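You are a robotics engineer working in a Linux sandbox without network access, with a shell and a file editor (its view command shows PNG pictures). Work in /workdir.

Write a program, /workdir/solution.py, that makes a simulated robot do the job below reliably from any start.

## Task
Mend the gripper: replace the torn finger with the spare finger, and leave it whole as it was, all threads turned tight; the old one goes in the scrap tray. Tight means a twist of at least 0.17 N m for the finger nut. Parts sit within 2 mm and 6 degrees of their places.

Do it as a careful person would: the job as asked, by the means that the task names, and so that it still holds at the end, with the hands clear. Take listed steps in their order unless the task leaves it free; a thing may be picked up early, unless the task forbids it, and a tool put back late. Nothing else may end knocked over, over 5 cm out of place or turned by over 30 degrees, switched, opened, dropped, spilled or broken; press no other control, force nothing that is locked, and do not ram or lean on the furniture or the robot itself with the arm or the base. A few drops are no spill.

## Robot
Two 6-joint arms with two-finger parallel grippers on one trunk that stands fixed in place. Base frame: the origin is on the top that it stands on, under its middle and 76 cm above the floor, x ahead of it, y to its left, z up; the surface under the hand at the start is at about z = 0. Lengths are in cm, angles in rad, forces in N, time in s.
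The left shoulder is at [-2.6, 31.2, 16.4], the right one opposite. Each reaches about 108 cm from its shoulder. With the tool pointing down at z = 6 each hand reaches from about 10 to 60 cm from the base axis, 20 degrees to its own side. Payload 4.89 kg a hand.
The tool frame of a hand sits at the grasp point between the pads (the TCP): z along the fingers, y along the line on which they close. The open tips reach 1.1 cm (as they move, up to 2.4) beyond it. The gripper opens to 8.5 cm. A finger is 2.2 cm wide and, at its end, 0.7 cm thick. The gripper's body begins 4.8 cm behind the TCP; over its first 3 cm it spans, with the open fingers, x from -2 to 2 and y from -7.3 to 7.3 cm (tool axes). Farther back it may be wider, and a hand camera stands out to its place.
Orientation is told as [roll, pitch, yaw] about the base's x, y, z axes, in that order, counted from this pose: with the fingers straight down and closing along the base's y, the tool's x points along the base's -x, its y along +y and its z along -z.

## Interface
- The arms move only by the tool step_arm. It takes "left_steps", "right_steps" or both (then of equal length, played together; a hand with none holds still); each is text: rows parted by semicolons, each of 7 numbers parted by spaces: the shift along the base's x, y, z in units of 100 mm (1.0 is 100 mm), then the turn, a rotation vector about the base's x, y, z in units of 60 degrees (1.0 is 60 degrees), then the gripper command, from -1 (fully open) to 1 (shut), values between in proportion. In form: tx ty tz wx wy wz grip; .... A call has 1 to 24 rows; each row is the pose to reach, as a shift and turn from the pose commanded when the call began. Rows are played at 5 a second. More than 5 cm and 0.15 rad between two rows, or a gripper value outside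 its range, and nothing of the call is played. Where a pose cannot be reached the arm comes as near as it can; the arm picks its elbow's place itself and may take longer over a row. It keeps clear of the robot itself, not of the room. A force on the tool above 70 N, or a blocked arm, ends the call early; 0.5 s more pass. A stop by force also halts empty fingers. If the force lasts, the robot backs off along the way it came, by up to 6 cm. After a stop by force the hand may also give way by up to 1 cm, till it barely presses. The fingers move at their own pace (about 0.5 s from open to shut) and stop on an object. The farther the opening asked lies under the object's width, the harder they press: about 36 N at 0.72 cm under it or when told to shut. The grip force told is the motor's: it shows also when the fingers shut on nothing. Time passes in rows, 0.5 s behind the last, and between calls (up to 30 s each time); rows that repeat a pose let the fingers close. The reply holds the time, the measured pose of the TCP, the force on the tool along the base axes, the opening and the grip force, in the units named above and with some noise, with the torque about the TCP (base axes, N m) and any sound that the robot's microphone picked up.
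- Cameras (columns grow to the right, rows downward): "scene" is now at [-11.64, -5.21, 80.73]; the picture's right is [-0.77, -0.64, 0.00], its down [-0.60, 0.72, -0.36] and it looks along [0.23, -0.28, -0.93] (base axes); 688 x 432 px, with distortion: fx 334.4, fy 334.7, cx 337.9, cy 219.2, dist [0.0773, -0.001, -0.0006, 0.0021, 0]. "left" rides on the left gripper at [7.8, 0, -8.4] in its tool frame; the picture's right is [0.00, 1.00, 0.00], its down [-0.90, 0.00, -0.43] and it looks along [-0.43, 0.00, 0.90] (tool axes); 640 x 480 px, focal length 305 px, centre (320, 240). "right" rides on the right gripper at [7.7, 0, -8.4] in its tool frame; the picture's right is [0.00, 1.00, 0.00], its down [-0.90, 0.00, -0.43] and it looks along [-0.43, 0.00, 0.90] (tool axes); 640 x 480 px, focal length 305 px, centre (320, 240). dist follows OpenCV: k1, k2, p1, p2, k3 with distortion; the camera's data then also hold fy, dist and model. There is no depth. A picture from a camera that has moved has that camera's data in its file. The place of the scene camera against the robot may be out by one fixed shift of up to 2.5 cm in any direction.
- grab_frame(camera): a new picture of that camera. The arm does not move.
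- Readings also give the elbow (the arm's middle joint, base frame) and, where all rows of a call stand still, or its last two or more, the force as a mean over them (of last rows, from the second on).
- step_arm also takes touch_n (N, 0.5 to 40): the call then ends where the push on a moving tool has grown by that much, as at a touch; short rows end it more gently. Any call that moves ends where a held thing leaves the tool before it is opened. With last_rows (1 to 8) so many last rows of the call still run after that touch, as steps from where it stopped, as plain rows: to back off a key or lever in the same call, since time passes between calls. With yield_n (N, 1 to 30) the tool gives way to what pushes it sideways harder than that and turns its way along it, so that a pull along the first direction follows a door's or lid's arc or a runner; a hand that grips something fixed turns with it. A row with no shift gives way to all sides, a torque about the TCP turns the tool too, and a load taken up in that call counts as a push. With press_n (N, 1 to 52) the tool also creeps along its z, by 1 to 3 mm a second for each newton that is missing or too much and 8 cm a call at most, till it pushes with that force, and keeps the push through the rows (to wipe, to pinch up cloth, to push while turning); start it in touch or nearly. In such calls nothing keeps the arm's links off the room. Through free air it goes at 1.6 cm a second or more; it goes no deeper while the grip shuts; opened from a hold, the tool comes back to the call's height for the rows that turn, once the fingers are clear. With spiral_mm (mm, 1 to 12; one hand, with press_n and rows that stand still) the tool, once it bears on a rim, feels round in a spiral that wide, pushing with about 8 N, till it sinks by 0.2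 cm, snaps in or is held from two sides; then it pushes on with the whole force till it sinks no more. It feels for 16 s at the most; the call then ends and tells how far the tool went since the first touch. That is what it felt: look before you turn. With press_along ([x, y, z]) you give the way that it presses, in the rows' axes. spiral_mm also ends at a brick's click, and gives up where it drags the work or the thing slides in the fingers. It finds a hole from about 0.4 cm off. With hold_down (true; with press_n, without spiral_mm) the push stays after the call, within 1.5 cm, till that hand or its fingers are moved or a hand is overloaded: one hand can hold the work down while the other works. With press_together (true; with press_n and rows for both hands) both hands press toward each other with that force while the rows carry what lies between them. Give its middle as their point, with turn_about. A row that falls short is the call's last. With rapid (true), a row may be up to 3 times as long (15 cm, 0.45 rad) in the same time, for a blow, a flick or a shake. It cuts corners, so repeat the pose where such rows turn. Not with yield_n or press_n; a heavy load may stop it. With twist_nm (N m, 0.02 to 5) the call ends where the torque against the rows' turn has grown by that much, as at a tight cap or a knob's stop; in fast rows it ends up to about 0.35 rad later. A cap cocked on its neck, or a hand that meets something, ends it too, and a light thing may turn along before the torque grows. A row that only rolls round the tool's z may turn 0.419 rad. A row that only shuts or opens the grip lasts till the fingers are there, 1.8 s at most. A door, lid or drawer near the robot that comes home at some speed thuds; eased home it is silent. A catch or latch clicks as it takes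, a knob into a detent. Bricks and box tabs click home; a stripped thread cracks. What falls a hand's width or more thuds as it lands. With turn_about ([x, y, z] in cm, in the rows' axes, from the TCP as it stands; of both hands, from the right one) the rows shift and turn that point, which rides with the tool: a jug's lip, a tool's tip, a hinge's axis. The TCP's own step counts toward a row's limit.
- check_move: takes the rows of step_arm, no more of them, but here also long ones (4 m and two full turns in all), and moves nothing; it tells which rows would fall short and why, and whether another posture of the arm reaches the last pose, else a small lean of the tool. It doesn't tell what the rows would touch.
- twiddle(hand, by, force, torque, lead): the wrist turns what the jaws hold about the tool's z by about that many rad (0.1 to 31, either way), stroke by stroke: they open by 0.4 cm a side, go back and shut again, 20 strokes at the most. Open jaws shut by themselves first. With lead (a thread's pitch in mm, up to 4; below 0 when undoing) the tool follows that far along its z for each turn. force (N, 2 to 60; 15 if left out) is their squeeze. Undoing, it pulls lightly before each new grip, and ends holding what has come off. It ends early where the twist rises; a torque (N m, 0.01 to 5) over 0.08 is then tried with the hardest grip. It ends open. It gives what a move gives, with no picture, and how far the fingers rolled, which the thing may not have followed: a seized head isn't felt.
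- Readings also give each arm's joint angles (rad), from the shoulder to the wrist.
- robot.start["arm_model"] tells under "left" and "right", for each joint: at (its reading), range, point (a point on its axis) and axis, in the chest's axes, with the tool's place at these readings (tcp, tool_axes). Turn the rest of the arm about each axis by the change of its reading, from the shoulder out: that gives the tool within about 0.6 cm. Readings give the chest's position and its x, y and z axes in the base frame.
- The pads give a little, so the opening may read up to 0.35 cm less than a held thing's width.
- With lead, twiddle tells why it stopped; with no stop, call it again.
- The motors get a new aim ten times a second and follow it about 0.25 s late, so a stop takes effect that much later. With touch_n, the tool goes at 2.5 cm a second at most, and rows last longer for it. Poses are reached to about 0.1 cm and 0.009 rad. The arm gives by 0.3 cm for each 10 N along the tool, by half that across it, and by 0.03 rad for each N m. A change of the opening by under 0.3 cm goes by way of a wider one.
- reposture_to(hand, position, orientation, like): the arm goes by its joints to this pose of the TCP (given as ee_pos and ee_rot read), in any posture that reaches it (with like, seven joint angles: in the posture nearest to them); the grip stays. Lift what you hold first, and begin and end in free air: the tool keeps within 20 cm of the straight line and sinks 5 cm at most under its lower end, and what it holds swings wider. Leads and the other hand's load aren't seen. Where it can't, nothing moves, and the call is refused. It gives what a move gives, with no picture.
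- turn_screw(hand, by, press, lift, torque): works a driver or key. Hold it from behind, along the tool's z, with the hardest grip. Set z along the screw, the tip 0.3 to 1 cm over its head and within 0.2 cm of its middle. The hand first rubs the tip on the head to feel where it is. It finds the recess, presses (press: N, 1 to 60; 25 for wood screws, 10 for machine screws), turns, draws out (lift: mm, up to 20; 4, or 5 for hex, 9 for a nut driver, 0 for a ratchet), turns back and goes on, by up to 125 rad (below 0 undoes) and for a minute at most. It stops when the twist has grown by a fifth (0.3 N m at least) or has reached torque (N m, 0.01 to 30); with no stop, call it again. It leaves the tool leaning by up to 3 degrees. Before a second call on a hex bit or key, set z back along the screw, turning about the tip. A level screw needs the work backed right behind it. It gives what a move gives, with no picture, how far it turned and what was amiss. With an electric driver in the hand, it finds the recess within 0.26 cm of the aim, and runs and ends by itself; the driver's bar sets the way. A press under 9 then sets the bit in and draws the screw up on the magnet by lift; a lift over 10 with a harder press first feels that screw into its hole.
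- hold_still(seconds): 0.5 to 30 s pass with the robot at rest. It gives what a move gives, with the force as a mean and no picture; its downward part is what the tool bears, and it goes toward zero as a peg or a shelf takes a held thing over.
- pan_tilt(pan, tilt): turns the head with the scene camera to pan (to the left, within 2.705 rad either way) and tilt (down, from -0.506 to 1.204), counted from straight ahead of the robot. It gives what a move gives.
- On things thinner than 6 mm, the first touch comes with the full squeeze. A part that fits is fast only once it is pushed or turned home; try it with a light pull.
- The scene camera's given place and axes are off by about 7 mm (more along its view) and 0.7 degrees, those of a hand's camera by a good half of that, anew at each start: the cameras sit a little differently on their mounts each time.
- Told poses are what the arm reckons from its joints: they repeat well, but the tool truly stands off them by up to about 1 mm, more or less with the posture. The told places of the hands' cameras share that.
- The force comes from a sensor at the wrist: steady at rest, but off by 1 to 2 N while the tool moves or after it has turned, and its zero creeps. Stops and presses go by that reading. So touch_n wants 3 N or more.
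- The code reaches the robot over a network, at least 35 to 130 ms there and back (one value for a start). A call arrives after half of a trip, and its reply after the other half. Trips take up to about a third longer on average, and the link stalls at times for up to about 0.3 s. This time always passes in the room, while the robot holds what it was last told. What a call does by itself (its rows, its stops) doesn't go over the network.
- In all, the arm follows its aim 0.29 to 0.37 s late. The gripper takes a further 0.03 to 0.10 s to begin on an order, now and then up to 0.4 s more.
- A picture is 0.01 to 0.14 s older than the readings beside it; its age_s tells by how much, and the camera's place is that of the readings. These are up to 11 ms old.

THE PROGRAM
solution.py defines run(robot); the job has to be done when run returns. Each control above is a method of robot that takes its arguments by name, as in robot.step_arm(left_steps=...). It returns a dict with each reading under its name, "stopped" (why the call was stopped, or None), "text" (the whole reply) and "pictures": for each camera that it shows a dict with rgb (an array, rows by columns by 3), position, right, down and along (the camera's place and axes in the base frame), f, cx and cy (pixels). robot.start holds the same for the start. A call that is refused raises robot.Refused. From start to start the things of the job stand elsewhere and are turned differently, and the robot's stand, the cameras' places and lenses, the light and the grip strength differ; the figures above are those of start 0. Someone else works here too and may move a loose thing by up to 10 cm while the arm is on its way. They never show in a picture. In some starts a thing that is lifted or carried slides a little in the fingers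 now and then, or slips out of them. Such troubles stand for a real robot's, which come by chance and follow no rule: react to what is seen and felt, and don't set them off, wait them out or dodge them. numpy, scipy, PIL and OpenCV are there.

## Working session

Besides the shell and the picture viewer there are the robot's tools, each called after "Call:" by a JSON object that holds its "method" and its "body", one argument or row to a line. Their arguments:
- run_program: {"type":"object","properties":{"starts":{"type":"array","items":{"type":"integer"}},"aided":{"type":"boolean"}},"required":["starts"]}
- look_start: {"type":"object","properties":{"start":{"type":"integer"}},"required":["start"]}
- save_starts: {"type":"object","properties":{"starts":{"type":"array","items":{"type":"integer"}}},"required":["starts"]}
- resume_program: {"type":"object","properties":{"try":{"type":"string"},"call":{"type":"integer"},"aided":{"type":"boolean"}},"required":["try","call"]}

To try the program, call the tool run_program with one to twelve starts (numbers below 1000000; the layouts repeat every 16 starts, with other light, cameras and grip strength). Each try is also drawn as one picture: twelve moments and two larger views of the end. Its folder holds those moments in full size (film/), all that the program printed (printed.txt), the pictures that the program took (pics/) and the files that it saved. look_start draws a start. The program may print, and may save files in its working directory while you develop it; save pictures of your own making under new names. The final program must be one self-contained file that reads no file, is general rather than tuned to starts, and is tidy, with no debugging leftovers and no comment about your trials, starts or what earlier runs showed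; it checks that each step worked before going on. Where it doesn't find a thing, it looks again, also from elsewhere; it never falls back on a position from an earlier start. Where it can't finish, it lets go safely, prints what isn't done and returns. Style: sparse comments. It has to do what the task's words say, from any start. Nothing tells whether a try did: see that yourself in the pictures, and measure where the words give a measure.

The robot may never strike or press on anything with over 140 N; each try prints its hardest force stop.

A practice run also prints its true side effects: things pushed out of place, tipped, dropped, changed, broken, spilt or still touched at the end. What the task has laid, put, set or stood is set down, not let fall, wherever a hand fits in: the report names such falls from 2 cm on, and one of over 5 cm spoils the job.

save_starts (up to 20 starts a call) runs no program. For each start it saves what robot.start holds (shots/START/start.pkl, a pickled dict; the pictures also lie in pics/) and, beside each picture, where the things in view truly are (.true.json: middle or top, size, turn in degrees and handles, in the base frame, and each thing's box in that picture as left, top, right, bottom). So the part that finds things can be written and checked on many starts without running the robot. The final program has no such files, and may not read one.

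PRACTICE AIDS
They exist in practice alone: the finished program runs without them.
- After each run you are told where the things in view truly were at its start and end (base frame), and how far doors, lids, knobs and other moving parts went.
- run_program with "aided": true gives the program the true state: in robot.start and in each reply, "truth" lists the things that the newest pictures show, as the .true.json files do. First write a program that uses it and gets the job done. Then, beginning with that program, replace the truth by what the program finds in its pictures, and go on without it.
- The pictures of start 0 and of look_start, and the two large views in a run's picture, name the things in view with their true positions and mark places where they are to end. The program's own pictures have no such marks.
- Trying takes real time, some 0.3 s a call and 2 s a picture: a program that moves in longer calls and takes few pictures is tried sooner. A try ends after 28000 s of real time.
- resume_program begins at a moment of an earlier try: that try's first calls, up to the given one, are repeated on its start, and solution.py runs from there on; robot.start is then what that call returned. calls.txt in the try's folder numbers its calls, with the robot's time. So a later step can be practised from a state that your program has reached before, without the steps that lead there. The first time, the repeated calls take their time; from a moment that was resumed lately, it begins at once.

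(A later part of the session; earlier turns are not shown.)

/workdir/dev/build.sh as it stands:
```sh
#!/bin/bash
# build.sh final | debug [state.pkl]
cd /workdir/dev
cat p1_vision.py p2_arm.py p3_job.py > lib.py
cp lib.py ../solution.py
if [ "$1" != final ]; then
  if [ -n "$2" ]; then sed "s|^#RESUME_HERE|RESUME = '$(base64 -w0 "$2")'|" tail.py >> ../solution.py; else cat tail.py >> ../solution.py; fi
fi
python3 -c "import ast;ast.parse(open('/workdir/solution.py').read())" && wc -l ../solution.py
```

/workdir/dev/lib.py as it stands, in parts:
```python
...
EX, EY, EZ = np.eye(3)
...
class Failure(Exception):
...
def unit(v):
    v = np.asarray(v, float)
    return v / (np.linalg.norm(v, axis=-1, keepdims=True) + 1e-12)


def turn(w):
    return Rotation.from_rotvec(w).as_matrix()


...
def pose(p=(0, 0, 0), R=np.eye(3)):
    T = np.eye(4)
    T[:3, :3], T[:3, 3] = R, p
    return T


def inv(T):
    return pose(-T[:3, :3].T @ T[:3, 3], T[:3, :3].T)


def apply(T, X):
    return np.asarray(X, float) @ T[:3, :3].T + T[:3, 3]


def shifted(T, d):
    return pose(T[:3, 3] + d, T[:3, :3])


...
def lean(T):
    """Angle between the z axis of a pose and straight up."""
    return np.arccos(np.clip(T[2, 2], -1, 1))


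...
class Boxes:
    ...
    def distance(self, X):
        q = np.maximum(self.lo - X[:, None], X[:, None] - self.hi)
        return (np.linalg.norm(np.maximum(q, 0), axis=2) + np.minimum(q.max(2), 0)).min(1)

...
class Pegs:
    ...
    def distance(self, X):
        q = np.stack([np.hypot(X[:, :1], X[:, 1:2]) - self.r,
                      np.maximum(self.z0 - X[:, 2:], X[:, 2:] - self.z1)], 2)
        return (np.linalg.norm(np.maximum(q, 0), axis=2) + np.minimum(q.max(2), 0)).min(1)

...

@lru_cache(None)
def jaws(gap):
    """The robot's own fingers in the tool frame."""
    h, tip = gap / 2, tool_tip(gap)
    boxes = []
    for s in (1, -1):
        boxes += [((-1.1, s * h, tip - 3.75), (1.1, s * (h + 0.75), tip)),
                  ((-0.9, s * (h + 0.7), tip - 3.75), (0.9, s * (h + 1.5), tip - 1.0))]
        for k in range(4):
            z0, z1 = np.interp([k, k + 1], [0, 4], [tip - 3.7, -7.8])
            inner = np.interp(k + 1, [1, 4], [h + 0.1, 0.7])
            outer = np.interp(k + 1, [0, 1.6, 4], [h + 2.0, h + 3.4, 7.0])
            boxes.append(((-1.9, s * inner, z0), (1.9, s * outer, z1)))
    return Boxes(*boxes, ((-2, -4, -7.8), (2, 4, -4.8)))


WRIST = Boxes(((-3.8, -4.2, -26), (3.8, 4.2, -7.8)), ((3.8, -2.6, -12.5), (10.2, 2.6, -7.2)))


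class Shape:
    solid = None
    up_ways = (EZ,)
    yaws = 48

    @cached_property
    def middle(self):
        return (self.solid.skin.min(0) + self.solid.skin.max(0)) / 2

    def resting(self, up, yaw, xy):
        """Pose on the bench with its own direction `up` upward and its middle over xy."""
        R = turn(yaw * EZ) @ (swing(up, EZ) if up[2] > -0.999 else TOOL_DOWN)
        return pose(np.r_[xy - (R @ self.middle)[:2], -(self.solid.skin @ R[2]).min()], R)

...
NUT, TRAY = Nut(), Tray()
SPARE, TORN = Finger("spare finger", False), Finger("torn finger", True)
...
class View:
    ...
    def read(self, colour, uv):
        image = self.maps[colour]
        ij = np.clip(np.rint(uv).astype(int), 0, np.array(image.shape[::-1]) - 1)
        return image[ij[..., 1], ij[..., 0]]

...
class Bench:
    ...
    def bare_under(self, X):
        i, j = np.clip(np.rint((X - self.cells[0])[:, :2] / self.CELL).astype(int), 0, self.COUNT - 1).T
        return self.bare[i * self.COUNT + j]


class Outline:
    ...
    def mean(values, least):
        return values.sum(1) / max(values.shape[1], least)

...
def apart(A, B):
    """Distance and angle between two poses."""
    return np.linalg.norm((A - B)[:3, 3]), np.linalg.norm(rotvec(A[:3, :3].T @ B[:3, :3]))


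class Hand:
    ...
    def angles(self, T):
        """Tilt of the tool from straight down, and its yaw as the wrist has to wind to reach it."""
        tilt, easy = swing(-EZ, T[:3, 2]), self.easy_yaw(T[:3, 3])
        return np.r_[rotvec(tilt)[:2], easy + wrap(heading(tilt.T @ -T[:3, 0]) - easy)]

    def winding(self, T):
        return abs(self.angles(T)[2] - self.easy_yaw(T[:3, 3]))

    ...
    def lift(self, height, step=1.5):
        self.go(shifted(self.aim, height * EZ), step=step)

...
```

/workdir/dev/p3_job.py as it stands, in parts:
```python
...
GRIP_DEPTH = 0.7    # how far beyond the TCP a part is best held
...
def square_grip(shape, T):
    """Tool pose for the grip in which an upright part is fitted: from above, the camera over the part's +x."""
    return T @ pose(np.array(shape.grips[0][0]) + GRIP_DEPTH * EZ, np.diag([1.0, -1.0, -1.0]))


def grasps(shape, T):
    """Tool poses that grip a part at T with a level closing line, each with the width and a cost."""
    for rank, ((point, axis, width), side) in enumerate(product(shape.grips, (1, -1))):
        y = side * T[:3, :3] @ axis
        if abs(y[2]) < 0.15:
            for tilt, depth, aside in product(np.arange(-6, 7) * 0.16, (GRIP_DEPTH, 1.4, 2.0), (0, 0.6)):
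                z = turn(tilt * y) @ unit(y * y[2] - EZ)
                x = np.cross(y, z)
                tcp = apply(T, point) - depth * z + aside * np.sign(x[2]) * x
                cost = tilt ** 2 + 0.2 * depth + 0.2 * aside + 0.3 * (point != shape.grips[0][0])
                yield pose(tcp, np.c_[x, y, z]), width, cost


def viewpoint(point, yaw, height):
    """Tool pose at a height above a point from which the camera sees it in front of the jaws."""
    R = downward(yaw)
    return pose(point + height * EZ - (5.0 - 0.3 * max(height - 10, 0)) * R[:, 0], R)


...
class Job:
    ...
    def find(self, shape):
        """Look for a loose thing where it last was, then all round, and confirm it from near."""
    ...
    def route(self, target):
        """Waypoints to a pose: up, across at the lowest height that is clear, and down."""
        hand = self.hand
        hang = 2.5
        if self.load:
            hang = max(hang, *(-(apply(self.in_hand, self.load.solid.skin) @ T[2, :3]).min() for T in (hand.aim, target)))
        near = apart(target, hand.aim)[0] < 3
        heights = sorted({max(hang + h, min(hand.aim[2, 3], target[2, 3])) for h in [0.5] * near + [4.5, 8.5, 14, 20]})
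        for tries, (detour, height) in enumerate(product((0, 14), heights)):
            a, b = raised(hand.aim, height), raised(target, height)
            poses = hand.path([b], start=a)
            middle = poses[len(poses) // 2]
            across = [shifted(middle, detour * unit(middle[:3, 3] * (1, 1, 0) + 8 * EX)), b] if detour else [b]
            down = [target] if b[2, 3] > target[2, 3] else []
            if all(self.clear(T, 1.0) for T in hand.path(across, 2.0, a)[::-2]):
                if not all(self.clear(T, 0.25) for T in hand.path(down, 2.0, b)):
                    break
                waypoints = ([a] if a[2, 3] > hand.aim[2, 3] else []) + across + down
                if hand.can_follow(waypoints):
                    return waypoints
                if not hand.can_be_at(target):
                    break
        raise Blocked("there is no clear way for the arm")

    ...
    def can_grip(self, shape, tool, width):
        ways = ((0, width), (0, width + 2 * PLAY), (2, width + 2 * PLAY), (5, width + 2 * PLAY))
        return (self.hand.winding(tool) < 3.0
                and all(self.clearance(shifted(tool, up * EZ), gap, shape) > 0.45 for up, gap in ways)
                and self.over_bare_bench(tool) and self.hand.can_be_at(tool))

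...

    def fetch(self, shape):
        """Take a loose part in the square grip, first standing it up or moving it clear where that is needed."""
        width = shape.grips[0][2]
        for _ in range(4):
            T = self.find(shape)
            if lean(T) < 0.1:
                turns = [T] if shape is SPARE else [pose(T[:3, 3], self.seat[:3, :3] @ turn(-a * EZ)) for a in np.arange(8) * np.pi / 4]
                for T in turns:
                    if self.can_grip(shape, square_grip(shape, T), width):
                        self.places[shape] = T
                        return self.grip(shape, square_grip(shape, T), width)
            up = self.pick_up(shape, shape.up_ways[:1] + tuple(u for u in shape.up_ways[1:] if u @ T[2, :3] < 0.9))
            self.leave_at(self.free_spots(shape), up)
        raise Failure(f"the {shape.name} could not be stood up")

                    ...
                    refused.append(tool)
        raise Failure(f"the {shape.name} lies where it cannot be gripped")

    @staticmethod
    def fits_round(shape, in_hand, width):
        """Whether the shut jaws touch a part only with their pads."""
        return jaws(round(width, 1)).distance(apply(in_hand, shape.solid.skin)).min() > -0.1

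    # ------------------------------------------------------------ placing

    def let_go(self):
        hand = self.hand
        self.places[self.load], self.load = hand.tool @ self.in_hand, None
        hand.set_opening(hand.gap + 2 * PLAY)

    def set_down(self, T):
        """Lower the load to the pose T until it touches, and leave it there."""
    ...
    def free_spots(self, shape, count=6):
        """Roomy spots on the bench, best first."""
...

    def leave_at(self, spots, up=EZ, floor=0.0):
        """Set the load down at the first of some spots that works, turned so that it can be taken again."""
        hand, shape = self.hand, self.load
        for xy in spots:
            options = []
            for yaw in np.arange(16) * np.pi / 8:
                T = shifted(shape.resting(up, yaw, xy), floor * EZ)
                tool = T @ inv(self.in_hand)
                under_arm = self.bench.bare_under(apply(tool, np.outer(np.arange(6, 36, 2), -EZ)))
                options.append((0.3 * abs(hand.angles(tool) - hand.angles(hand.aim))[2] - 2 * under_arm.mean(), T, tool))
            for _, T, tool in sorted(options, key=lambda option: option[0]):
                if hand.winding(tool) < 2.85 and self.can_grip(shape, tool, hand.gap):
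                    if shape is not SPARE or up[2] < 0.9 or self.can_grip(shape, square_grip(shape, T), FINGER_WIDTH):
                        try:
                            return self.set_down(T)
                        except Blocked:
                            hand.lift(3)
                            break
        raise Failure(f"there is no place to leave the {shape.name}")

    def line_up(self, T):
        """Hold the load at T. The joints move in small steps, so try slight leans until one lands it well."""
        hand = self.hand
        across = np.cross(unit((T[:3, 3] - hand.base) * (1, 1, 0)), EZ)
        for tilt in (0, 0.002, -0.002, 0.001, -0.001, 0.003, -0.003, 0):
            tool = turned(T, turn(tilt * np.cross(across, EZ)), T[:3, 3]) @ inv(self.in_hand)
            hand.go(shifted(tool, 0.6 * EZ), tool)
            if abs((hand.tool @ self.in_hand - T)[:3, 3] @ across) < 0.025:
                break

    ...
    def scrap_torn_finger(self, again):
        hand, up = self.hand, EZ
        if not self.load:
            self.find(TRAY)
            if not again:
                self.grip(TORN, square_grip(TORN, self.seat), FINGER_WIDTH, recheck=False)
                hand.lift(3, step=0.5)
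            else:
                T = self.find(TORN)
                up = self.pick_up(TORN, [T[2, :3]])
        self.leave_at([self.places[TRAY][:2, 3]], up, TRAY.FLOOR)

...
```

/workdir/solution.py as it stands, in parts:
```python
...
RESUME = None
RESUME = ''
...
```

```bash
        hand.lift(2.5 if self.load else 4.2)

    def work(self):
        steps = {"take the nut off": self.remove_nut, "put the torn finger in the scrap tray": self.scrap_torn_finger,
                 "fit the spare finger": self.fit_spare, "screw the nut on tight": self.screw_nut_on}
        self.todo = list(steps)
        self.survey()
        for step in steps.values():
            for again in range(10):
                try:
                    if again:
                        self.recover()
                    step(again)
                    break
                except (Blocked, Slipped) as error:
                    trouble = error
            else:
                raise trouble
            self.todo.pop(0)
        self.hand.lift(8)


def run(robot):
    job = Job(robot)
    try:
        job.work()
    except Failure as failure:
        print(f"Stopped: {failure}. Not done: {', '.join(job.todo)}.")
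E
python3 - <<'E'
s=open('/workdir/dev/tail.py').read()
a=s.index("def _state(job)"); b=s.index("_fit = fit")
s=s[:a]+'''_STEPS = ('remove_nut', 'scrap_torn_finger', 'fit_spare', 'screw_nut_on')
def _state(job, again):
    names = {NUT: 'NUT', TRAY: 'TRAY', SPARE: 'SPARE', TORN: 'TORN', None: None}
    d = {k: v for k, v in vars(job).items() if k not in ('hand', 'other', 'body', 'bench', 'places', 'load')}
    d.update(places={names[s]: T for s, T in job.places.items()}, load=names[job.load], bare=np.packbits(job.bench.bare), hand={k: getattr(job.hand, k) for k in ('opening', 'holding', 'aim', 'samples')}, n=_N[0], again=again)
    pickle.dump(d, open(f'state_{_N[0]}.pkl', 'wb')); print('   state', _N[0], 'again', again)
for _n in _STEPS:
    def _w(f):
        def g(job, again): _state(job, again); return f(job, again)
        return g
    setattr(Job, _n, _w(getattr(Job, _n)))
for _n in _STEPS + ('fetch', 'find', 'grip', 'set_down', 'travel', 'pick_up', 'hover', 'recover'):
    _trace(Job, _n, False if _n == 'travel' else None)
_trace(Job, 'survey', lambda r, j: f"seat {_d(j.seat)} offset {j.offset[:3,3]} {rotvec(j.offset[:3,:3])}")
_trace(Job, 'check_load', lambda r, j: f"{r} in hand {_h(j.in_hand)} -> {_d(j.hand.tool @ j.in_hand)}")
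_trace(Job, 'line_up', lambda r, j, T: f"miss {(j.hand.tool @ j.in_hand - T)[:3,3]} aim {(j.hand.aim @ j.in_hand - T)[:3,3]}")
_trace(None, 'spot_in_hand', lambda r, v, s, g, e: f"{_h(r[0])} share {r[1]:.2f} guess {_h(g)}")
_list = lambda r, s: f"{s.name} " + ' | '.join(f"{q:.2f} {apply(T, s.middle)} {np.degrees(np.arctan2(T[1,0],T[0,0])):.0f} {np.degrees(lean(T)):.0f}" for q, T in r[:3])
_trace(None, 'spot_part', lambda r, v, s, *a: _list(r, s))
_trace(None, 'spot_tray', lambda r, v: _list(r, TRAY))
_refit = refit
def refit(view, shape, *a):
    r = _refit(view, shape, *a)
    if sys._getframe(1).f_locals.get('self').__class__ is Job: print('   refit', _list([r], shape))
    return r
'''+s[b:]
a=s.index("if RESUME:"); b=s.index("_run = run")
s=s[:a]+'''if RESUME:
    def _survey(job):
        d = pickle.loads(base64.b64decode(RESUME)); G = globals()
        _N[0] = d.pop('n'); vars(job.hand).update(d.pop('hand')); bare = d.pop('bare'); again = d.pop('again'); done = 4 - len(d.pop('todo'))
        d['places'] = {G[k]: T for k, T in d['places'].items()}; d['load'] = G.get(d['load'])
        vars(job).update(d); sound = job.sound
        job.body = [(gripper_body(np.linalg.norm(sound[:2, 3] - job.centre[:2])), pose(job.centre, sound[:3, :3])), (SPARE.solid, sound), (NUT.solid, shifted(sound, Finger.FOOT * EZ))]
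        job.bench = Bench(job.centre); job.bench.bare = np.unpackbits(bare)[:len(job.bench.bare)].astype(bool)
    Job.survey = _survey
    _d0 = pickle.loads(base64.b64decode(RESUME)); _done = 4 - len(_d0['todo'])
    for _n in _STEPS[:_done]: setattr(Job, _n, lambda job, again: None)
    setattr(Job, _STEPS[_done], (lambda f: lambda job, again: f(job, again + _d0['again']))(getattr(Job, _STEPS[_done])))
'''+s[b:]
s=s.replace("                if _N[0] == 1: print(list(r))\n","")
open('/workdir/dev/tail.py','w').write(s)
import pickle,numpy as np
d=pickle.load(open('/workdir/runs/009_start1/state_99.pkl','rb')); print(d.keys(), d['places'].keys())
from scipy.spatial.transform import Rotation as R
d['hand']={'opening':3.4}; d.pop('opening'); d['again']=0; d['places']['SPARE']=d['seat']
pickle.dump(d,open('/workdir/dev/st.pkl','wb'))
E
dev/build.sh debug dev/st.pkl; OMP_NUM_THREADS=1 python3 -c "import solution"; rm -rf __pycache__; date
```

```text
dict_keys(['mounts', 'offset', 'centre', 'in_hand', 'bias', 'todo', 'seat', 'places', 'load', 'bare', 'sound', 'opening', 'n']) dict_keys(['NUT', 'TRAY', 'TORN', 'SPARE'])
1337 ../solution.py
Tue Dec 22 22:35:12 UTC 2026base64: dev/st.pkl: No such file or directory
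```

Call:
{"method": "resume_program", "body": {
  "try": "009_start1",
  "call": 99,
  "aided": true
}}

```text
start 1: the program ran to its end; ended at 339 s after 2 calls; force stops 0; side effects: none; picture: runs/011_start1/film.png
truly, at the start (base frame, cm): gripper finger middle [14.0, -6.9, 9.0], turned 90.0 degrees; spare finger middle [12.9, -27.4, 2.4], turned 162.0 degrees; finger nut middle [14.0, -4.9, 9.0], turned -90.0 degrees; finger nut middle [14.0, -17.1, 9.0], turned -90.0 degrees; torn finger middle [14.0, -15.1, 9.0], turned -90.0 degrees; scrap top [12.8, 7.5, 0.4], turned -90.0 degrees; yellow jar lid middle [51.2, 0.6, 8.5], turned -90.0 degrees; flux remover bottle middle [28.0, -48.0, 11.2], turned 110.0 degrees; preheater dial middle [47.3, -45.5, 2.7], turned to 0.0 degrees (shut 0.0, open 180.0); washer jar middle [51.2, 0.6, 4.8], turned -90.0 degrees; sticky note pad middle [41.0, 6.1, 0.9], turned -70.0 degrees; steel washer middle [51.1, 0.5, 1.5], turned -30.0 degrees; yellow pencil middle [46.4, 7.4, 0.4], turned -92.0 degrees; circuit board middle [39.0, -40.0, 0.7], turned -94.0 degrees; driver bit middle [42.9, 10.2, 0.3], turned -88.0 degrees; small screwdriver middle [36.3, 10.6, 0.7], turned -53.0 degrees
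truly, at the end (base frame, cm): gripper finger middle [14.0, -6.9, 9.0], turned 90.0 degrees; spare finger middle [14.0, -15.1, 9.0], turned -91.0 degrees; finger nut middle [14.0, -4.9, 9.0], turned -90.0 degrees; finger nut middle [5.5, -21.7, 1.6], turned 69.0 degrees; torn finger middle [11.9, 8.4, 2.8], turned -90.0 degrees; scrap top [12.8, 7.5, 0.4], turned -90.0 degrees; marker pen middle [26.0, -15.0, 0.9], turned -78.0 degrees; eraser middle [25.0, -2.0, 0.6], turned -110.0 degrees; scrap tray middle [12.8, 7.5, 1.4], turned -90.0 degrees; sponge middle [27.0, -32.0, 1.6]; circuit board middle [39.0, -29.0, 0.7], turned -84.0 degrees; aa battery middle [45.0, -14.8, 0.7], turned 0.0 degrees; sticky note pad middle [41.0, 6.1, 0.9], turned -70.0 degrees; flux remover bottle middle [28.0, -48.0, 11.2], turned 110.0 degrees; small screwdriver middle [36.3, 10.6, 0.7], turned -53.0 degrees; yellow sticky flag middle [32.4, 18.2, 0.0], turned 138.0 degrees
truly, parts that move: preheater dial turns from 0 (shut) to 180 (open) degrees: 0 at the start, 0 to 0 on the way, 0 at the end
[1] 337.5 step r [-17.72, -38.3, 50.01] [0.0, 0.0, -3.035] gap 8.51 F [0.73, -1.58, -0.96] M [0.15, -0.07, -0.05]  
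[2] 338.6 step r [-17.72, -38.3, 50.01] [0.0, 0.0, -3.035] gap 8.51 F [0.7, -1.3, -0.9] M [0.09, -0.09, -0.06]  
Traceback (most recent call last):
  File "solution.py", line 1336, in run
    try: _run(_Robot(robot))
         ~~~~^^^^^^^^^^^^^^^
  File "solution.py", line 1252, in run
    job.work()
    ~~~~~~~~^^
  File "solution.py", line 1233, in work
    self.survey()
    ~~~~~~~~~~~^^
  File "solution.py", line 1284, in g
    try: r = f(*a, **k)
             ~^^^^^^^^^
  File "solution.py", line 928, in survey
    first, nuts = next(((v, nuts) for v in self.views_from(stands) if (nuts := spot_nut_pair(v))), (None, None))
                  ~~~~^^^^^^^^^^^^^^^^^^^^^^^^^^^^^^^^^^^^^^^^^^^^^^^^^^^^^^^^^^^^^^^^^^^^^^^^^^^^^^^^^^^^^^^^^^
  File "solution.py", line 928, in <genexpr>
    first, nuts = next(((v, nuts) for v in self.views_from(stands) if (nuts := spot_nut_pair(v))), (None, None))
                                           ~~~~~~~~~~~~~~~^^^^^^^^
  File "solution.py", line 837, in views_from
    self.travel(T)
    ~~~~~~~~~~~^^^
  File "solution.py", line 1284, in g
    try: r = f(*a, **k)
             ~^^^^^^^^^
  File "solution.py", line 919, in travel
    self.hand.go(*self.route(target))
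                  ~~~~~~~~~~^^^^^^^^
  File "solution.py", line 901, in route
    heights = sorted({max(hang + h, min(hand.aim[2, 3], target[2, 3])) for h in [0.5] * near + [4.5, 8.5, 14, 20]})
                                                                                ~~~~~~^~~~~~
TypeError: can't multiply sequence by non-int of type 'numpy.bool'
```

```bash
cd /workdir && sed -i 's/near = apart(target, hand.aim)\[0\] < 3/low = [0.5] if apart(target, hand.aim)[0] < 3 else []/; s/for h in \[0.5\] \* near + \[4.5/for h in low + [4.5/' dev/p3_job.py && sed -i 's|^cd /workdir/dev|S=$([ -n "$2" ] \&\& realpath "$2"); cd /workdir/dev|; s|base64 -w0 "\$2"|base64 -w0 "$S"|' dev/build.sh && dev/build.sh debug dev/st.pkl; grep -c "^RESUME = '" solution.py
```

```text
1337 ../solution.py
1
```

Call:
{"method": "resume_program", "body": {
  "try": "009_start1",
  "call": 99,
  "aided": true
}}

```text
start 1: the program ran to its end; ended at 346 s after 15 calls; force stops 0; side effects: none; picture: runs/012_start1/film.png
truly, at the start (base frame, cm): gripper finger middle [14.0, -6.9, 9.0], turned 90.0 degrees; spare finger middle [12.9, -27.4, 2.4], turned 162.0 degrees; finger nut middle [14.0, -4.9, 9.0], turned -90.0 degrees; finger nut middle [14.0, -17.1, 9.0], turned -90.0 degrees; torn finger middle [14.0, -15.1, 9.0], turned -90.0 degrees; scrap top [12.8, 7.5, 0.4], turned -90.0 degrees; yellow jar lid middle [51.2, 0.6, 8.5], turned -90.0 degrees; flux remover bottle middle [28.0, -48.0, 11.2], turned 110.0 degrees; preheater dial middle [47.3, -45.5, 2.7], turned to 0.0 degrees (shut 0.0, open 180.0); washer jar middle [51.2, 0.6, 4.8], turned -90.0 degrees; sticky note pad middle [41.0, 6.1, 0.9], turned -70.0 degrees; steel washer middle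 [51.1, 0.5, 1.5], turned -30.0 degrees; yellow pencil middle [46.4, 7.4, 0.4], turned -92.0 degrees; circuit board middle [39.0, -40.0, 0.7], turned -94.0 degrees; driver bit middle [42.9, 10.2, 0.3], turned -88.0 degrees; small screwdriver middle [36.3, 10.6, 0.7], turned -53.0 degrees
truly, at the end (base frame, cm): gripper finger middle [14.0, -6.9, 9.0], turned 90.0 degrees; spare finger middle [14.0, -15.1, 9.0], turned -91.0 degrees; finger nut middle [14.0, -4.9, 9.0], turned -90.0 degrees; finger nut middle [5.4, -13.0, 1.0], turned 56.0 degrees; torn finger middle [11.9, 8.4, 2.8], turned -90.0 degrees; scrap top [12.8, 7.5, 0.4], turned -90.0 degrees; marker pen middle [26.0, -15.0, 0.9], turned -78.0 degrees; sponge middle [27.0, -32.0, 1.6]; eraser middle [25.0, -2.0, 0.6], turned -110.0 degrees; scrap tray middle [12.8, 7.5, 1.4], turned -90.0 degrees; flux remover bottle middle [28.0, -48.0, 11.2], turned 110.0 degrees; circuit board middle [39.0, -29.0, 0.7], turned -84.0 degrees; flux remover bottle trigger middle [29.0, -50.9, 18.0], turned to -0.0 degrees (shut 0.0, open 20.0); aa battery middle [44.3, -21.2, 0.7], turned 10.0 degrees; aa battery middle [44.6, -18.2, 0.7], turned 5.0 degrees; circuit board middle [39.0, -40.0, 0.7], turned -94.0 degrees
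truly, parts that move: preheater dial turns from 0 (shut) to 180 (open) degrees: 0 at the start, 0 to 0 on the way, 0 at the end; flux remover bottle trigger turns from 0 (shut) to 20 (open) degrees: -0 at the start, -0 to -0 on the way, -0 at the end
963] gap 3.4 F [-0.1, 0.2, -0.3] M [-0.02, -0.05, -0.02]  
[102] pic spare [14.0, -15.1, 9.0] -91.0 0; nut [14.0, -4.9, 9.0] -90.0 0; nut [5.5, -21.7, 1.6] 69.0 0; torn [11.9, 8.4, 2.8] -90.0 0; scrap [12.8, 7.5, 1.4] -90.0 0
   spot_part (0.1s): nut 0.98 [  5.486 -21.706   1.614] -0 0 | 0.64 [ 45.961 -17.475   1.   ] -33 78 | 0.46 [  5.886 -21.454   1.611] 180 180
== grip nut
[105] 341.0 step l [5.46, -21.71, 7.61] [0.002, 0.0, 1.564] gap 3.92 F [0.2, 0.3, 0.6] M [-0.04, 0.03, 0.0]  
[106] pic spare [14.0, -15.1, 9.0] -91.0 0; nut [14.0, -4.9, 9.0] -90.0 0; nut [5.4, -13.0, 1.0] 56.0 79; torn [11.9, 8.4, 2.8] -90.0 0; scrap [12.8, 7.5, 1.4] -90.0 0
   refit nut 0.00 [  5.486 -21.706   1.614] -90 0
!! grip: Blocked the nut is no longer in its place
!! fetch: Blocked the nut is no longer in its place
!! screw_nut_on: Blocked the nut is no longer in its place
== recover
[107] 342.8 step l [5.48, -21.69, 11.78] [0.002, 0.0, 1.564] gap 3.92 F [0.2, 0.1, -0.3] M [-0.02, 0.02, -0.02]  
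== screw_nut_on
   state 107 again 1
== fetch nut
== find nut
[109] 344.9 step l [7.57, -18.84, 15.01] [0.0, 0.007, 0.934] gap 3.92 F [-0.1, 0.0, 0.0] M [0.01, -0.07, -0.04]  
[110] pic spare [14.0, -15.1, 9.0] -91.0 0; nut [14.0, -4.9, 9.0] -90.0 0; nut [5.4, -13.0, 1.0] 56.0 79; torn [11.9, 8.4, 2.8] -90.0 0; scrap [12.8, 7.5, 1.4] -90.0 0
   spot_part (0.1s): nut 0.93 [  5.468 -12.979   1.013] -51 78 | 0.48 [  5.021 -12.852   1.602] -180 180 | 0.36 [  4.834 -13.474   1.6  ] -0 0
== pick_up nut
[111] check: left hand would fall short: row 5, 6, 7, 8, 9, 10, 11, 12, 13 (row 5: the arm would meet the robot's body; short by 0.5 cm and 0.157 rad; no clear posture reaches the las
[112] check: left hand would fall short: row 5, 6, 7, 8, 9, 10, 11, 12, 13 (row 5: the arm would meet the robot's body; short by 1.1 cm and 0.367 rad; no clear posture reaches the las
[113] check: left hand would fall short: row 3, 4, 5 (row 3: the arm would meet the robot's body; short by 2.5 cm and 0.314 rad; no clear posture reaches the last pose from here; it d
[114] check: left hand would fall short: row 6, 7, 8, 9, 10, 11, 12, 13 (row 6: the arm would meet the robot's body; short by 0.5 cm and 0.175 rad; no clear posture reaches the last p
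!! pick_up: Failure the nut lies where it cannot be gripped
!! fetch: Failure the nut lies where it cannot be gripped
!! screw_nut_on: Failure the nut lies where it cannot be gripped
Stopped: the nut lies where it cannot be gripped. Not done: screw the nut on tight.
```

```bash
cd /workdir && python3 - <<'E'
s=open('dev/p3_job.py').read()
def rep(a,b):
    global s
    assert s.count(a)==1,(s.count(a),a)
    s=s.replace(a,b)
a=s.index("def grasps("); b=s.index("def viewpoint")
s=s[:a]+'''@lru_cache(None)
def regrasps(shape, way, next_way):
    """Grips, best first, in which a part lying one way up can be taken and left another way up.

    Each is the tool's pose in the part's frame, with the width held.
    """
    T, goal = (shape.resting(shape.up_ways[k], 0, np.zeros(2)) for k in (way, next_way))
    options = []
    for (point, axis, width), side in product(shape.grips, (1, -1)):
        y = side * T[:3, :3] @ axis
        if max(abs(y[2]), abs(goal[2, :3] @ axis)) > 0.15:
            continue
        shut = jaws(round(width, 1))
        for tilt, depth, aside in product(np.arange(-6, 7) * 0.16, (GRIP_DEPTH, 1.4, 2.0), (0, 0.6)):
            z = turn(tilt * y) @ unit(y * y[2] - EZ)
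            x = np.cross(y, z)
            grip = inv(T) @ pose(apply(T, point) - depth * z + aside * np.sign(x[2]) * x, np.c_[x, y, z])
            next_tilt = np.pi - lean(goal @ grip)
            if (next_tilt < 1.0 and shut.distance(apply(inv(grip), shape.solid.skin)).min() > -0.1
                    and min(apply(P @ grip, solid.skin)[:, 2].min() for P in (T, goal) for solid in (shut, WRIST)) > 0.2):
                cost = tilt ** 2 + next_tilt ** 2 + 0.2 * (depth + aside) + 0.3 * (point != shape.grips[0][0])
                options.append((cost, grip, width))
    return [option[1:] for option in sorted(options, key=lambda option: option[0])]


def way_up(shape, T):
    return int(np.argmax(np.array(shape.up_ways) @ T[2, :3]))


'''+s[b:]
a=s.index("    def fetch(self"); b=s.index("    # ------------------------------------------------------------ placing")
s=s[:a]+'''    def square_way(self, shape, T):
        """The pose of an upright part, a nut's turned as needed, at which the square grip is possible; else None."""
        turns = [pose(T[:3, 3], self.seat[:3, :3] @ turn(-a * EZ)) for a in np.arange(8) * np.pi / 4] if shape is NUT else [T]
        return next((T for T in turns if self.can_grip(shape, square_grip(shape, T), shape.grips[0][2])), None)

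    def some_grip(self, shape, T, next_way):
        """A possible grip (tool pose, width) on a part at T from which it can be left a given way up; else None."""
        refused = []
        for grip, width in regrasps(shape, way_up(shape, T), next_way):
            if all(apart(grip, other)[1] > 0.1 for other in refused):
                if self.can_grip(shape, T @ grip, width):
                    return T @ grip, width
                refused.append(grip)
        return None

    def pick_up(self, shape, next_ways):
        """Grip a part so that it can be left one of some ways up; returns that way."""
        for way in next_ways:
            if found := self.some_grip(shape, self.places[shape], way):
                self.grip(shape, *found)
                return way
        raise Failure(f"the {shape.name} lies where it cannot be gripped")

    def fetch(self, shape):
        """Take a loose part in the square grip, first moving it clear or standing it up where that is needed."""
        for _ in range(5):
            T = self.find(shape)
            if way_up(shape, T) == 0 and (T := self.square_way(shape, T)) is not None:
                self.places[shape] = T
                return self.grip(shape, square_grip(shape, T), shape.grips[0][2])
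            way = self.pick_up(shape, [k for k in range(len(shape.up_ways)) if regrasps(shape, k, 0)])
            self.leave_at(self.free_spots(shape), way)
        raise Failure(f"the {shape.name} could not be stood up")

'''+s[b:]
a=s.index("    def leave_at(self"); b=s.index("    def line_up")
s=s[:a]+'''    def leave_at(self, spots, way=0, floor=0.0):
        """Set the load down at the first of some spots that works, turned so that it can be taken again."""
        hand, shape = self.hand, self.load
        for xy in spots:
            options = []
            for yaw in np.arange(16) * np.pi / 8:
                T = shifted(shape.resting(shape.up_ways[way], yaw, xy), floor * EZ)
                tool = T @ inv(self.in_hand)
                under_arm = self.bench.bare_under(apply(tool, np.outer(np.arange(6, 36, 2), -EZ)))
                options.append((0.3 * abs(hand.angles(tool) - hand.angles(hand.aim))[2] - 2 * under_arm.mean(), T, tool))
            for _, T, tool in sorted(options, key=lambda option: option[0]):
                if hand.winding(tool) > 2.85 or not self.can_grip(shape, tool, hand.gap):
                    continue
                if shape is TORN or (self.some_grip(shape, T, 0) if way else self.square_way(shape, T)) is not None:
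                    try:
                        return self.set_down(T)
                    except Blocked:
                        hand.lift(3)
                        break
        raise Failure(f"there is no place to leave the {shape.name}")

'''+s[b:]
rep("hand, up = self.hand, EZ","hand, way = self.hand, 0")
rep("""                T = self.find(TORN)
                up = self.pick_up(TORN, [T[2, :3]])
        self.leave_at([self.places[TRAY][:2, 3]], up, TRAY.FLOOR)""","""                way = self.pick_up(TORN, [way_up(TORN, self.find(TORN))])
        self.leave_at([self.places[TRAY][:2, 3]], way, TRAY.FLOOR)""")
open('dev/p3_job.py','w').write(s)
E
dev/build.sh debug runs/012_start1/state_107.pkl; cd dev; OMP_NUM_THREADS=1 python3 - <<'E'
from lib import *
import time
np.set_printoptions(precision=2,suppress=True)
for s in (NUT,SPARE):
    for a in range(len(s.up_ways)):
        for b in range(len(s.up_ways)):
            t=time.time(); r=regrasps(s,a,b)
            if r:
                g,w=r[0]; print(s.name,a,b,len(r),f"{time.time()-t:.1f}s",w,g[:3,3],[round(180-np.degrees(lean(s.resting(s.up_ways[k],0,np.zeros(2))@g))) for k in (a,b)])
E
```

```text
1347 ../solution.py
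nut 0 0 1152 0.5s 2.29 [0.  0.  3.4] [0, 0]
nut 0 1 3 0.0s 2.29 [1.43 0.   4.09] [46, 33]
nut 1 0 11 0.0s 2.29 [1.33 0.   4.19] [37, 42]
nut 1 1 60 0.1s 2.29 [1.37 0.   2.98] [0, 0]
nut 2 2 776 0.5s 1.38 [ 0.   0.  -0.5] [0, 0]
spare finger 0 0 308 0.1s 1.8 [-4.3  0.   4.4] [0, 0]
spare finger 1 0 5 0.0s 1.33 [-4.36  1.82  4.72] [46, 44]
spare finger 1 1 60 0.1s 1.33 [-4.36  2.    3.7 ] [0, 0]
spare finger 2 0 5 0.0s 1.33 [-4.36 -1.82  4.72] [46, 44]
spare finger 2 2 60 0.1s 1.33 [-4.36 -2.    3.7 ] [0, 0]
spare finger 3 0 7 0.0s 1.8 [-2.47  0.    4.71] [37, 44]
spare finger 3 3 162 0.1s 1.8 [-2.33  0.    4.02] [0, 0]
spare finger 4 4 192 0.1s 1.8 [-5.23  0.    2.65] [0, 0]
```

Call:
{"method": "resume_program", "body": {
  "try": "012_start1",
  "call": 107,
  "aided": true
}}

```text
start 1: the program ran to its end; ended at 356 s after 14 calls; force stops 0; side effects: gr nut2 is still touched; picture: runs/013_start1/film.png
truly, at the start (base frame, cm): gripper finger middle [14.0, -6.9, 9.0], turned 90.0 degrees; spare finger middle [12.9, -27.4, 2.4], turned 162.0 degrees; finger nut middle [14.0, -4.9, 9.0], turned -90.0 degrees; finger nut middle [14.0, -17.1, 9.0], turned -90.0 degrees; torn finger middle [14.0, -15.1, 9.0], turned -90.0 degrees; scrap top [12.8, 7.5, 0.4], turned -90.0 degrees; yellow jar lid middle [51.2, 0.6, 8.5], turned -90.0 degrees; flux remover bottle middle [28.0, -48.0, 11.2], turned 110.0 degrees; preheater dial middle [47.3, -45.5, 2.7], turned to 0.0 degrees (shut 0.0, open 180.0); washer jar middle [51.2, 0.6, 4.8], turned -90.0 degrees; sticky note pad middle [41.0, 6.1, 0.9], turned -70.0 degrees; steel washer middle [51.1, 0.5, 1.5], turned -30.0 degrees; yellow pencil middle [46.4, 7.4, 0.4], turned -92.0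 degrees; circuit board middle [39.0, -40.0, 0.7], turned -94.0 degrees; driver bit middle [42.9, 10.2, 0.3], turned -88.0 degrees; small screwdriver middle [36.3, 10.6, 0.7], turned -53.0 degrees
truly, at the end (base frame, cm): gripper finger middle [14.0, -6.9, 9.0], turned 90.0 degrees; finger nut middle [5.4, -13.1, 1.0], turned 57.0 degrees; torn finger middle [11.9, 8.4, 2.8], turned -90.0 degrees; scrap top [12.8, 7.5, 0.4], turned -90.0 degrees; scrap tray middle [12.8, 7.5, 1.4], turned -90.0 degrees; marker pen middle [26.0, -15.0, 0.9], turned -78.0 degrees; eraser middle [25.0, -2.0, 0.6], turned -110.0 degrees; sponge middle [27.0, -32.0, 1.6]; circuit board middle [39.0, -29.0, 0.7], turned -84.0 degrees; aa battery middle [44.6, -18.2, 0.7], turned 5.0 degrees; aa battery middle [45.0, -14.8, 0.7], turned 0.0 degrees; aa battery middle [44.3, -21.2, 0.7], turned 10.0 degrees; sticky note pad middle [41.0, 6.1, 0.9], turned -70.0 degrees; small screwdriver middle [36.3, 10.6, 0.7], turned -53.0 degrees; flux remover bottle middle [28.0, -48.0, 11.2], turned 110.0 degrees; driver bit middle [42.9, 10.2, 0.3], turned -88.0 degrees
truly, parts that move: preheater dial turns from 0 (shut) to 180 (open) degrees: 0 at the start, 0 to 0 on the way, 0 at the end; flux remover bottle trigger turns from 0 (shut) to 20 (open) degrees: -0 at the start, -0 to -0 on the way, -0 at the end
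== screw_nut_on
   state 107 again 1
== fetch nut
== find nut
[109] 344.9 step l [7.6, -18.91, 14.96] [0.002, 0.007, 0.936] gap 3.92 F [-0.3, 0.1, -0.2] M [-0.01, -0.09, -0.03]  
[110] pic spare [14.0, -15.1, 9.0] -91.0 0; nut [14.0, -4.9, 9.0] -90.0 0; nut [5.4, -13.0, 1.0] 56.0 79; torn [11.9, 8.4, 2.8] -90.0 0; scrap [12.8, 7.5, 1.4] -90.0 0
   spot_part (0.1s): nut 0.92 [  5.439 -13.002   1.009] -50 78 | 0.45 [  4.988 -12.883   1.601] 180 180 | 0.35 [  4.84  -13.563   1.603] 0 0
== pick_up nut
[111] check: left hand would fall short: row 5, 6, 7, 8, 9, 10, 11, 12, 13 (row 5: the arm would meet the robot's body; short by 0.5 cm and 0.175 rad; no clear posture reaches the las
[112] check: left hand would fall short: row 3, 4, 5 (row 3: the arm would meet the robot's body; short by 2.6 cm and 0.332 rad; no clear posture reaches the last pose from here; it d
[113] check: left hand would fall short: row 6, 7, 8, 9, 10, 11, 12, 13 (row 6: the arm would meet the robot's body; short by 0.5 cm and 0.175 rad; no clear posture reaches the last p
[114] check: left hand would fall short: row 5, 6, 7, 8, 9, 10, 11, 12, 13 (row 5: the arm would meet the robot's body; short by 1.1 cm and 0.384 rad; no clear posture reaches the las
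== grip nut
[117] 350.9 step l [4.76, -12.17, 6.81] [-0.002, -0.003, -0.883] gap 3.92 F [-0.8, 0.0, 1.2] M [0.07, -0.25, -0.06]  
[118] pic spare [14.0, -15.1, 9.0] -91.0 0; nut [14.0, -4.9, 9.0] -90.0 0; nut [5.4, -13.0, 1.0] 56.0 79; torn [11.9, 8.4, 2.8] -90.0 0; scrap [12.8, 7.5, 1.4] -90.0 0
   refit nut 0.99 [  5.403 -13.066   1.077] -51 78
[119] 354.0 step l [4.74, -12.25, 2.66] [-0.002, -0.003, -0.89] gap 3.92 F [-0.3, 0.0, -0.5] M [0.01, -0.06, 0.02] {'touch_n': 5} 
[120] 356.0 step l [4.75, -12.25, 2.66] [-0.005, 0.003, -0.89] gap 2.23 F [-0.25, 0.13, -0.04] M [0.0, -0.06, 0.02]  
[121] pic spare [14.0, -15.1, 9.0] -91.0 0; nut [14.0, -4.9, 9.0] -90.0 0; nut [5.4, -13.1, 1.0] 57.0 78; torn [11.9, 8.4, 2.8] -90.0 0; scrap [12.8, 7.5, 1.4] -90.0 0
   spot_in_hand (0.0s): [-2.712 -0.032  1.96 ] pitch 80.6 share 0.84 guess [-2.589  0.002  1.891] pitch 78.7
!! fetch: Failure there is no place to leave the nut
!! screw_nut_on: Failure there is no place to leave the nut
Stopped: there is no place to leave the nut. Not done: screw the nut on tight.
```

```bash
cd /workdir && sed -i 's/or not self.can_grip(shape, tool, hand.gap):/or not self.can_grip(shape, shifted(tool, 0.6 * EZ), hand.gap):/' dev/p3_job.py && dev/build.sh debug runs/012_start1/state_107.pkl
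```

```text
1347 ../solution.py
```

Call:
{"method": "resume_program", "body": {
  "try": "012_start1",
  "call": 107,
  "aided": true
}}

```text
start 1: the program ran to its end; ended at 575 s after 80 calls; force stops 0; side effects: none; picture: runs/014_start1/film.png
truly, at the start (base frame, cm): gripper finger middle [14.0, -6.9, 9.0], turned 90.0 degrees; spare finger middle [12.9, -27.4, 2.4], turned 162.0 degrees; finger nut middle [14.0, -4.9, 9.0], turned -90.0 degrees; finger nut middle [14.0, -17.1, 9.0], turned -90.0 degrees; torn finger middle [14.0, -15.1, 9.0], turned -90.0 degrees; scrap top [12.8, 7.5, 0.4], turned -90.0 degrees; yellow jar lid middle [51.2, 0.6, 8.5], turned -90.0 degrees; flux remover bottle middle [28.0, -48.0, 11.2], turned 110.0 degrees; preheater dial middle [47.3, -45.5, 2.7], turned to 0.0 degrees (shut 0.0, open 180.0); washer jar middle [51.2, 0.6, 4.8], turned -90.0 degrees; sticky note pad middle [41.0, 6.1, 0.9], turned -70.0 degrees; steel washer middle [51.1, 0.5, 1.5], turned -30.0 degrees; yellow pencil middle [46.4, 7.4, 0.4], turned -92.0 degrees; circuit board middle [39.0, -40.0, 0.7], turned -94.0 degrees; driver bit middle [42.9, 10.2, 0.3], turned -88.0 degrees; small screwdriver middle [36.3, 10.6, 0.7], turned -53.0 degrees
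truly, at the end (base frame, cm): gripper finger middle [14.0, -6.9, 9.0], turned 90.0 degrees; spare finger middle [14.0, -15.1, 9.0], turned -91.0 degrees; finger nut middle [14.0, -4.9, 9.0], turned -90.0 degrees; finger nut middle [14.0, -17.1, 9.0], turned 74.0 degrees; torn finger middle [11.9, 8.4, 2.8], turned -90.0 degrees; scrap top [12.8, 7.5, 0.4], turned -90.0 degrees; marker pen middle [26.0, -15.0, 0.9], turned -78.0 degrees; eraser middle [25.0, -2.0, 0.6], turned -110.0 degrees; scrap tray middle [12.8, 7.5, 1.4], turned -90.0 degrees; sponge middle [27.0, -32.0, 1.6]; circuit board middle [39.0, -29.0, 0.7], turned -84.0 degrees; sticky note pad middle [41.0, 6.1, 0.9], turned -70.0 degrees; flux remover bottle middle [28.0, -48.0, 11.2], turned 110.0 degrees; flux remover bottle trigger middle [29.0, -50.9, 18.0], turned to -0.0 degrees (shut 0.0, open 20.0); small screwdriver middle [36.3, 10.6, 0.7], turned -53.0 degrees; yellow sticky flag middle [32.4, 18.2, 0.0], turned 138.0 degrees
truly, parts that move: preheater dial turns from 0 (shut) to 180 (open) degrees: 0 at the start, 0 to 0 on the way, 0 at the end; flux remover bottle trigger turns from 0 (shut) to 20 (open) degrees: -0 at the start, -0 to -0 on the way, -0 at the end
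 0.03]  
   line_up (0.0s): miss [-0.02  -0.005  0.021] aim [-0.  0.  0.]
[175] 414.9 step l [13.96, -17.11, 11.46] [-0.002, 0.011, 1.566] gap 2.23 F [0.0, 0.1, 0.0] M [-0.02, -0.02, 0.0] {'touch_n': 3} stopped in row 8 (left hand): the force on the tool changed by as much as was asked; the commanded pose now lies on the row's line, as far along as the tool got
nut at [ 13.966 -17.078   7.952]
[176] 419.4 step l [13.98, -17.08, 11.39] [0.005, 0.002, 2.847] gap 2.23 F [0.1, 2.8, 2.2] M [0.21, -0.34, -0.06] {'press_n': 3} 
nut at [ 13.914 -17.079   7.883]
[177] 421.1 step l [13.98, -17.08, 11.39] [0.005, 0.002, 2.847] gap 2.23 F [0.4, 0.6, -0.2] M [-0.02, 0.03, -0.01] {'touch_n': 5} stopped in row 5 (left hand): the force on the tool changed by as much as was asked; the commanded pose now lies on the row's line, as far along as the tool got
[178] 488.5 twid l [13.96, -17.1, 11.17] [-0.004, -0.005, 2.503] gap 3.31 F [-0.16, 0.26, -0.25] M [-0.01, -0.02, -0.01] {'hand': 'left', 'by': 31, 'force': 15, 'torque': 0.26, 'lead': 1.0} 
[179] 562.2 twid l [13.97, -17.08, 11.06] [-0.002, 0.009, -0.085] gap 3.31 F [0.56, 0.15, -0.83] M [-0.11, 0.22, 0.03] {'hand': 'left', 'by': 31, 'force': 15, 'torque': 0.26, 'lead': 1.0} the twist at the wrist rose to the torque asked for
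[180] 564.1 step l [13.97, -17.08, 11.07] [-0.002, 0.009, -0.085] gap 2.23 F [0.6, 0.28, -0.48] M [-0.05, 0.23, 0.02]  
[181] 565.2 step l [13.97, -17.08, 11.07] [-0.002, 0.009, -0.096] gap 2.23 F [0.4, -0.3, 0.2] M [-0.1, 0.04, -0.18] {'twist_nm': 0.22} stopped in row 3 (left hand): the torque grew by the amount asked; the commanded pose is now the measured one
twist True
[182] 567.1 step l [13.97, -17.08, 11.07] [-0.002, 0.009, -0.085] gap 3.92 F [0.08, -0.18, 0.18] M [0.05, 0.02, 0.01]  
[183] 568.6 step l [13.95, -17.06, 15.01] [-0.002, 0.009, -0.085] gap 3.92 F [0.1, -0.4, 0.1] M [0.07, 0.01, -0.01]  
[185] 572.3 step l [14.02, -12.83, 15.19] [0.002, 0.003, 1.566] gap 3.92 F [0.5, -0.2, -0.5] M [-0.02, 0.16, 0.02]  
[186] pic spare [14.0, -15.1, 9.0] -91.0 0; nut [14.0, -4.9, 9.0] -90.0 0; nut [14.0, -17.1, 9.0] 74.0 0; torn [11.9, 8.4, 2.8] -90.0 0; scrap [12.8, 7.5, 1.4] -90.0 0
   refit nut 0.90 [ 13.975 -17.091   8.981] -90 0
on stud True [[ -0.004   1.      0.     13.97 ]
 [ -1.     -0.004   0.    -17.103]
 [  0.      0.      1.      7.401]
 [  0.      0.      0.      1.   ]]
[187] 574.7 step l [13.99, -12.8, 23.21] [0.002, 0.002, 1.564] gap 3.92 F [0.8, -0.4, -0.6] M [0.01, 0.21, 0.02]
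```

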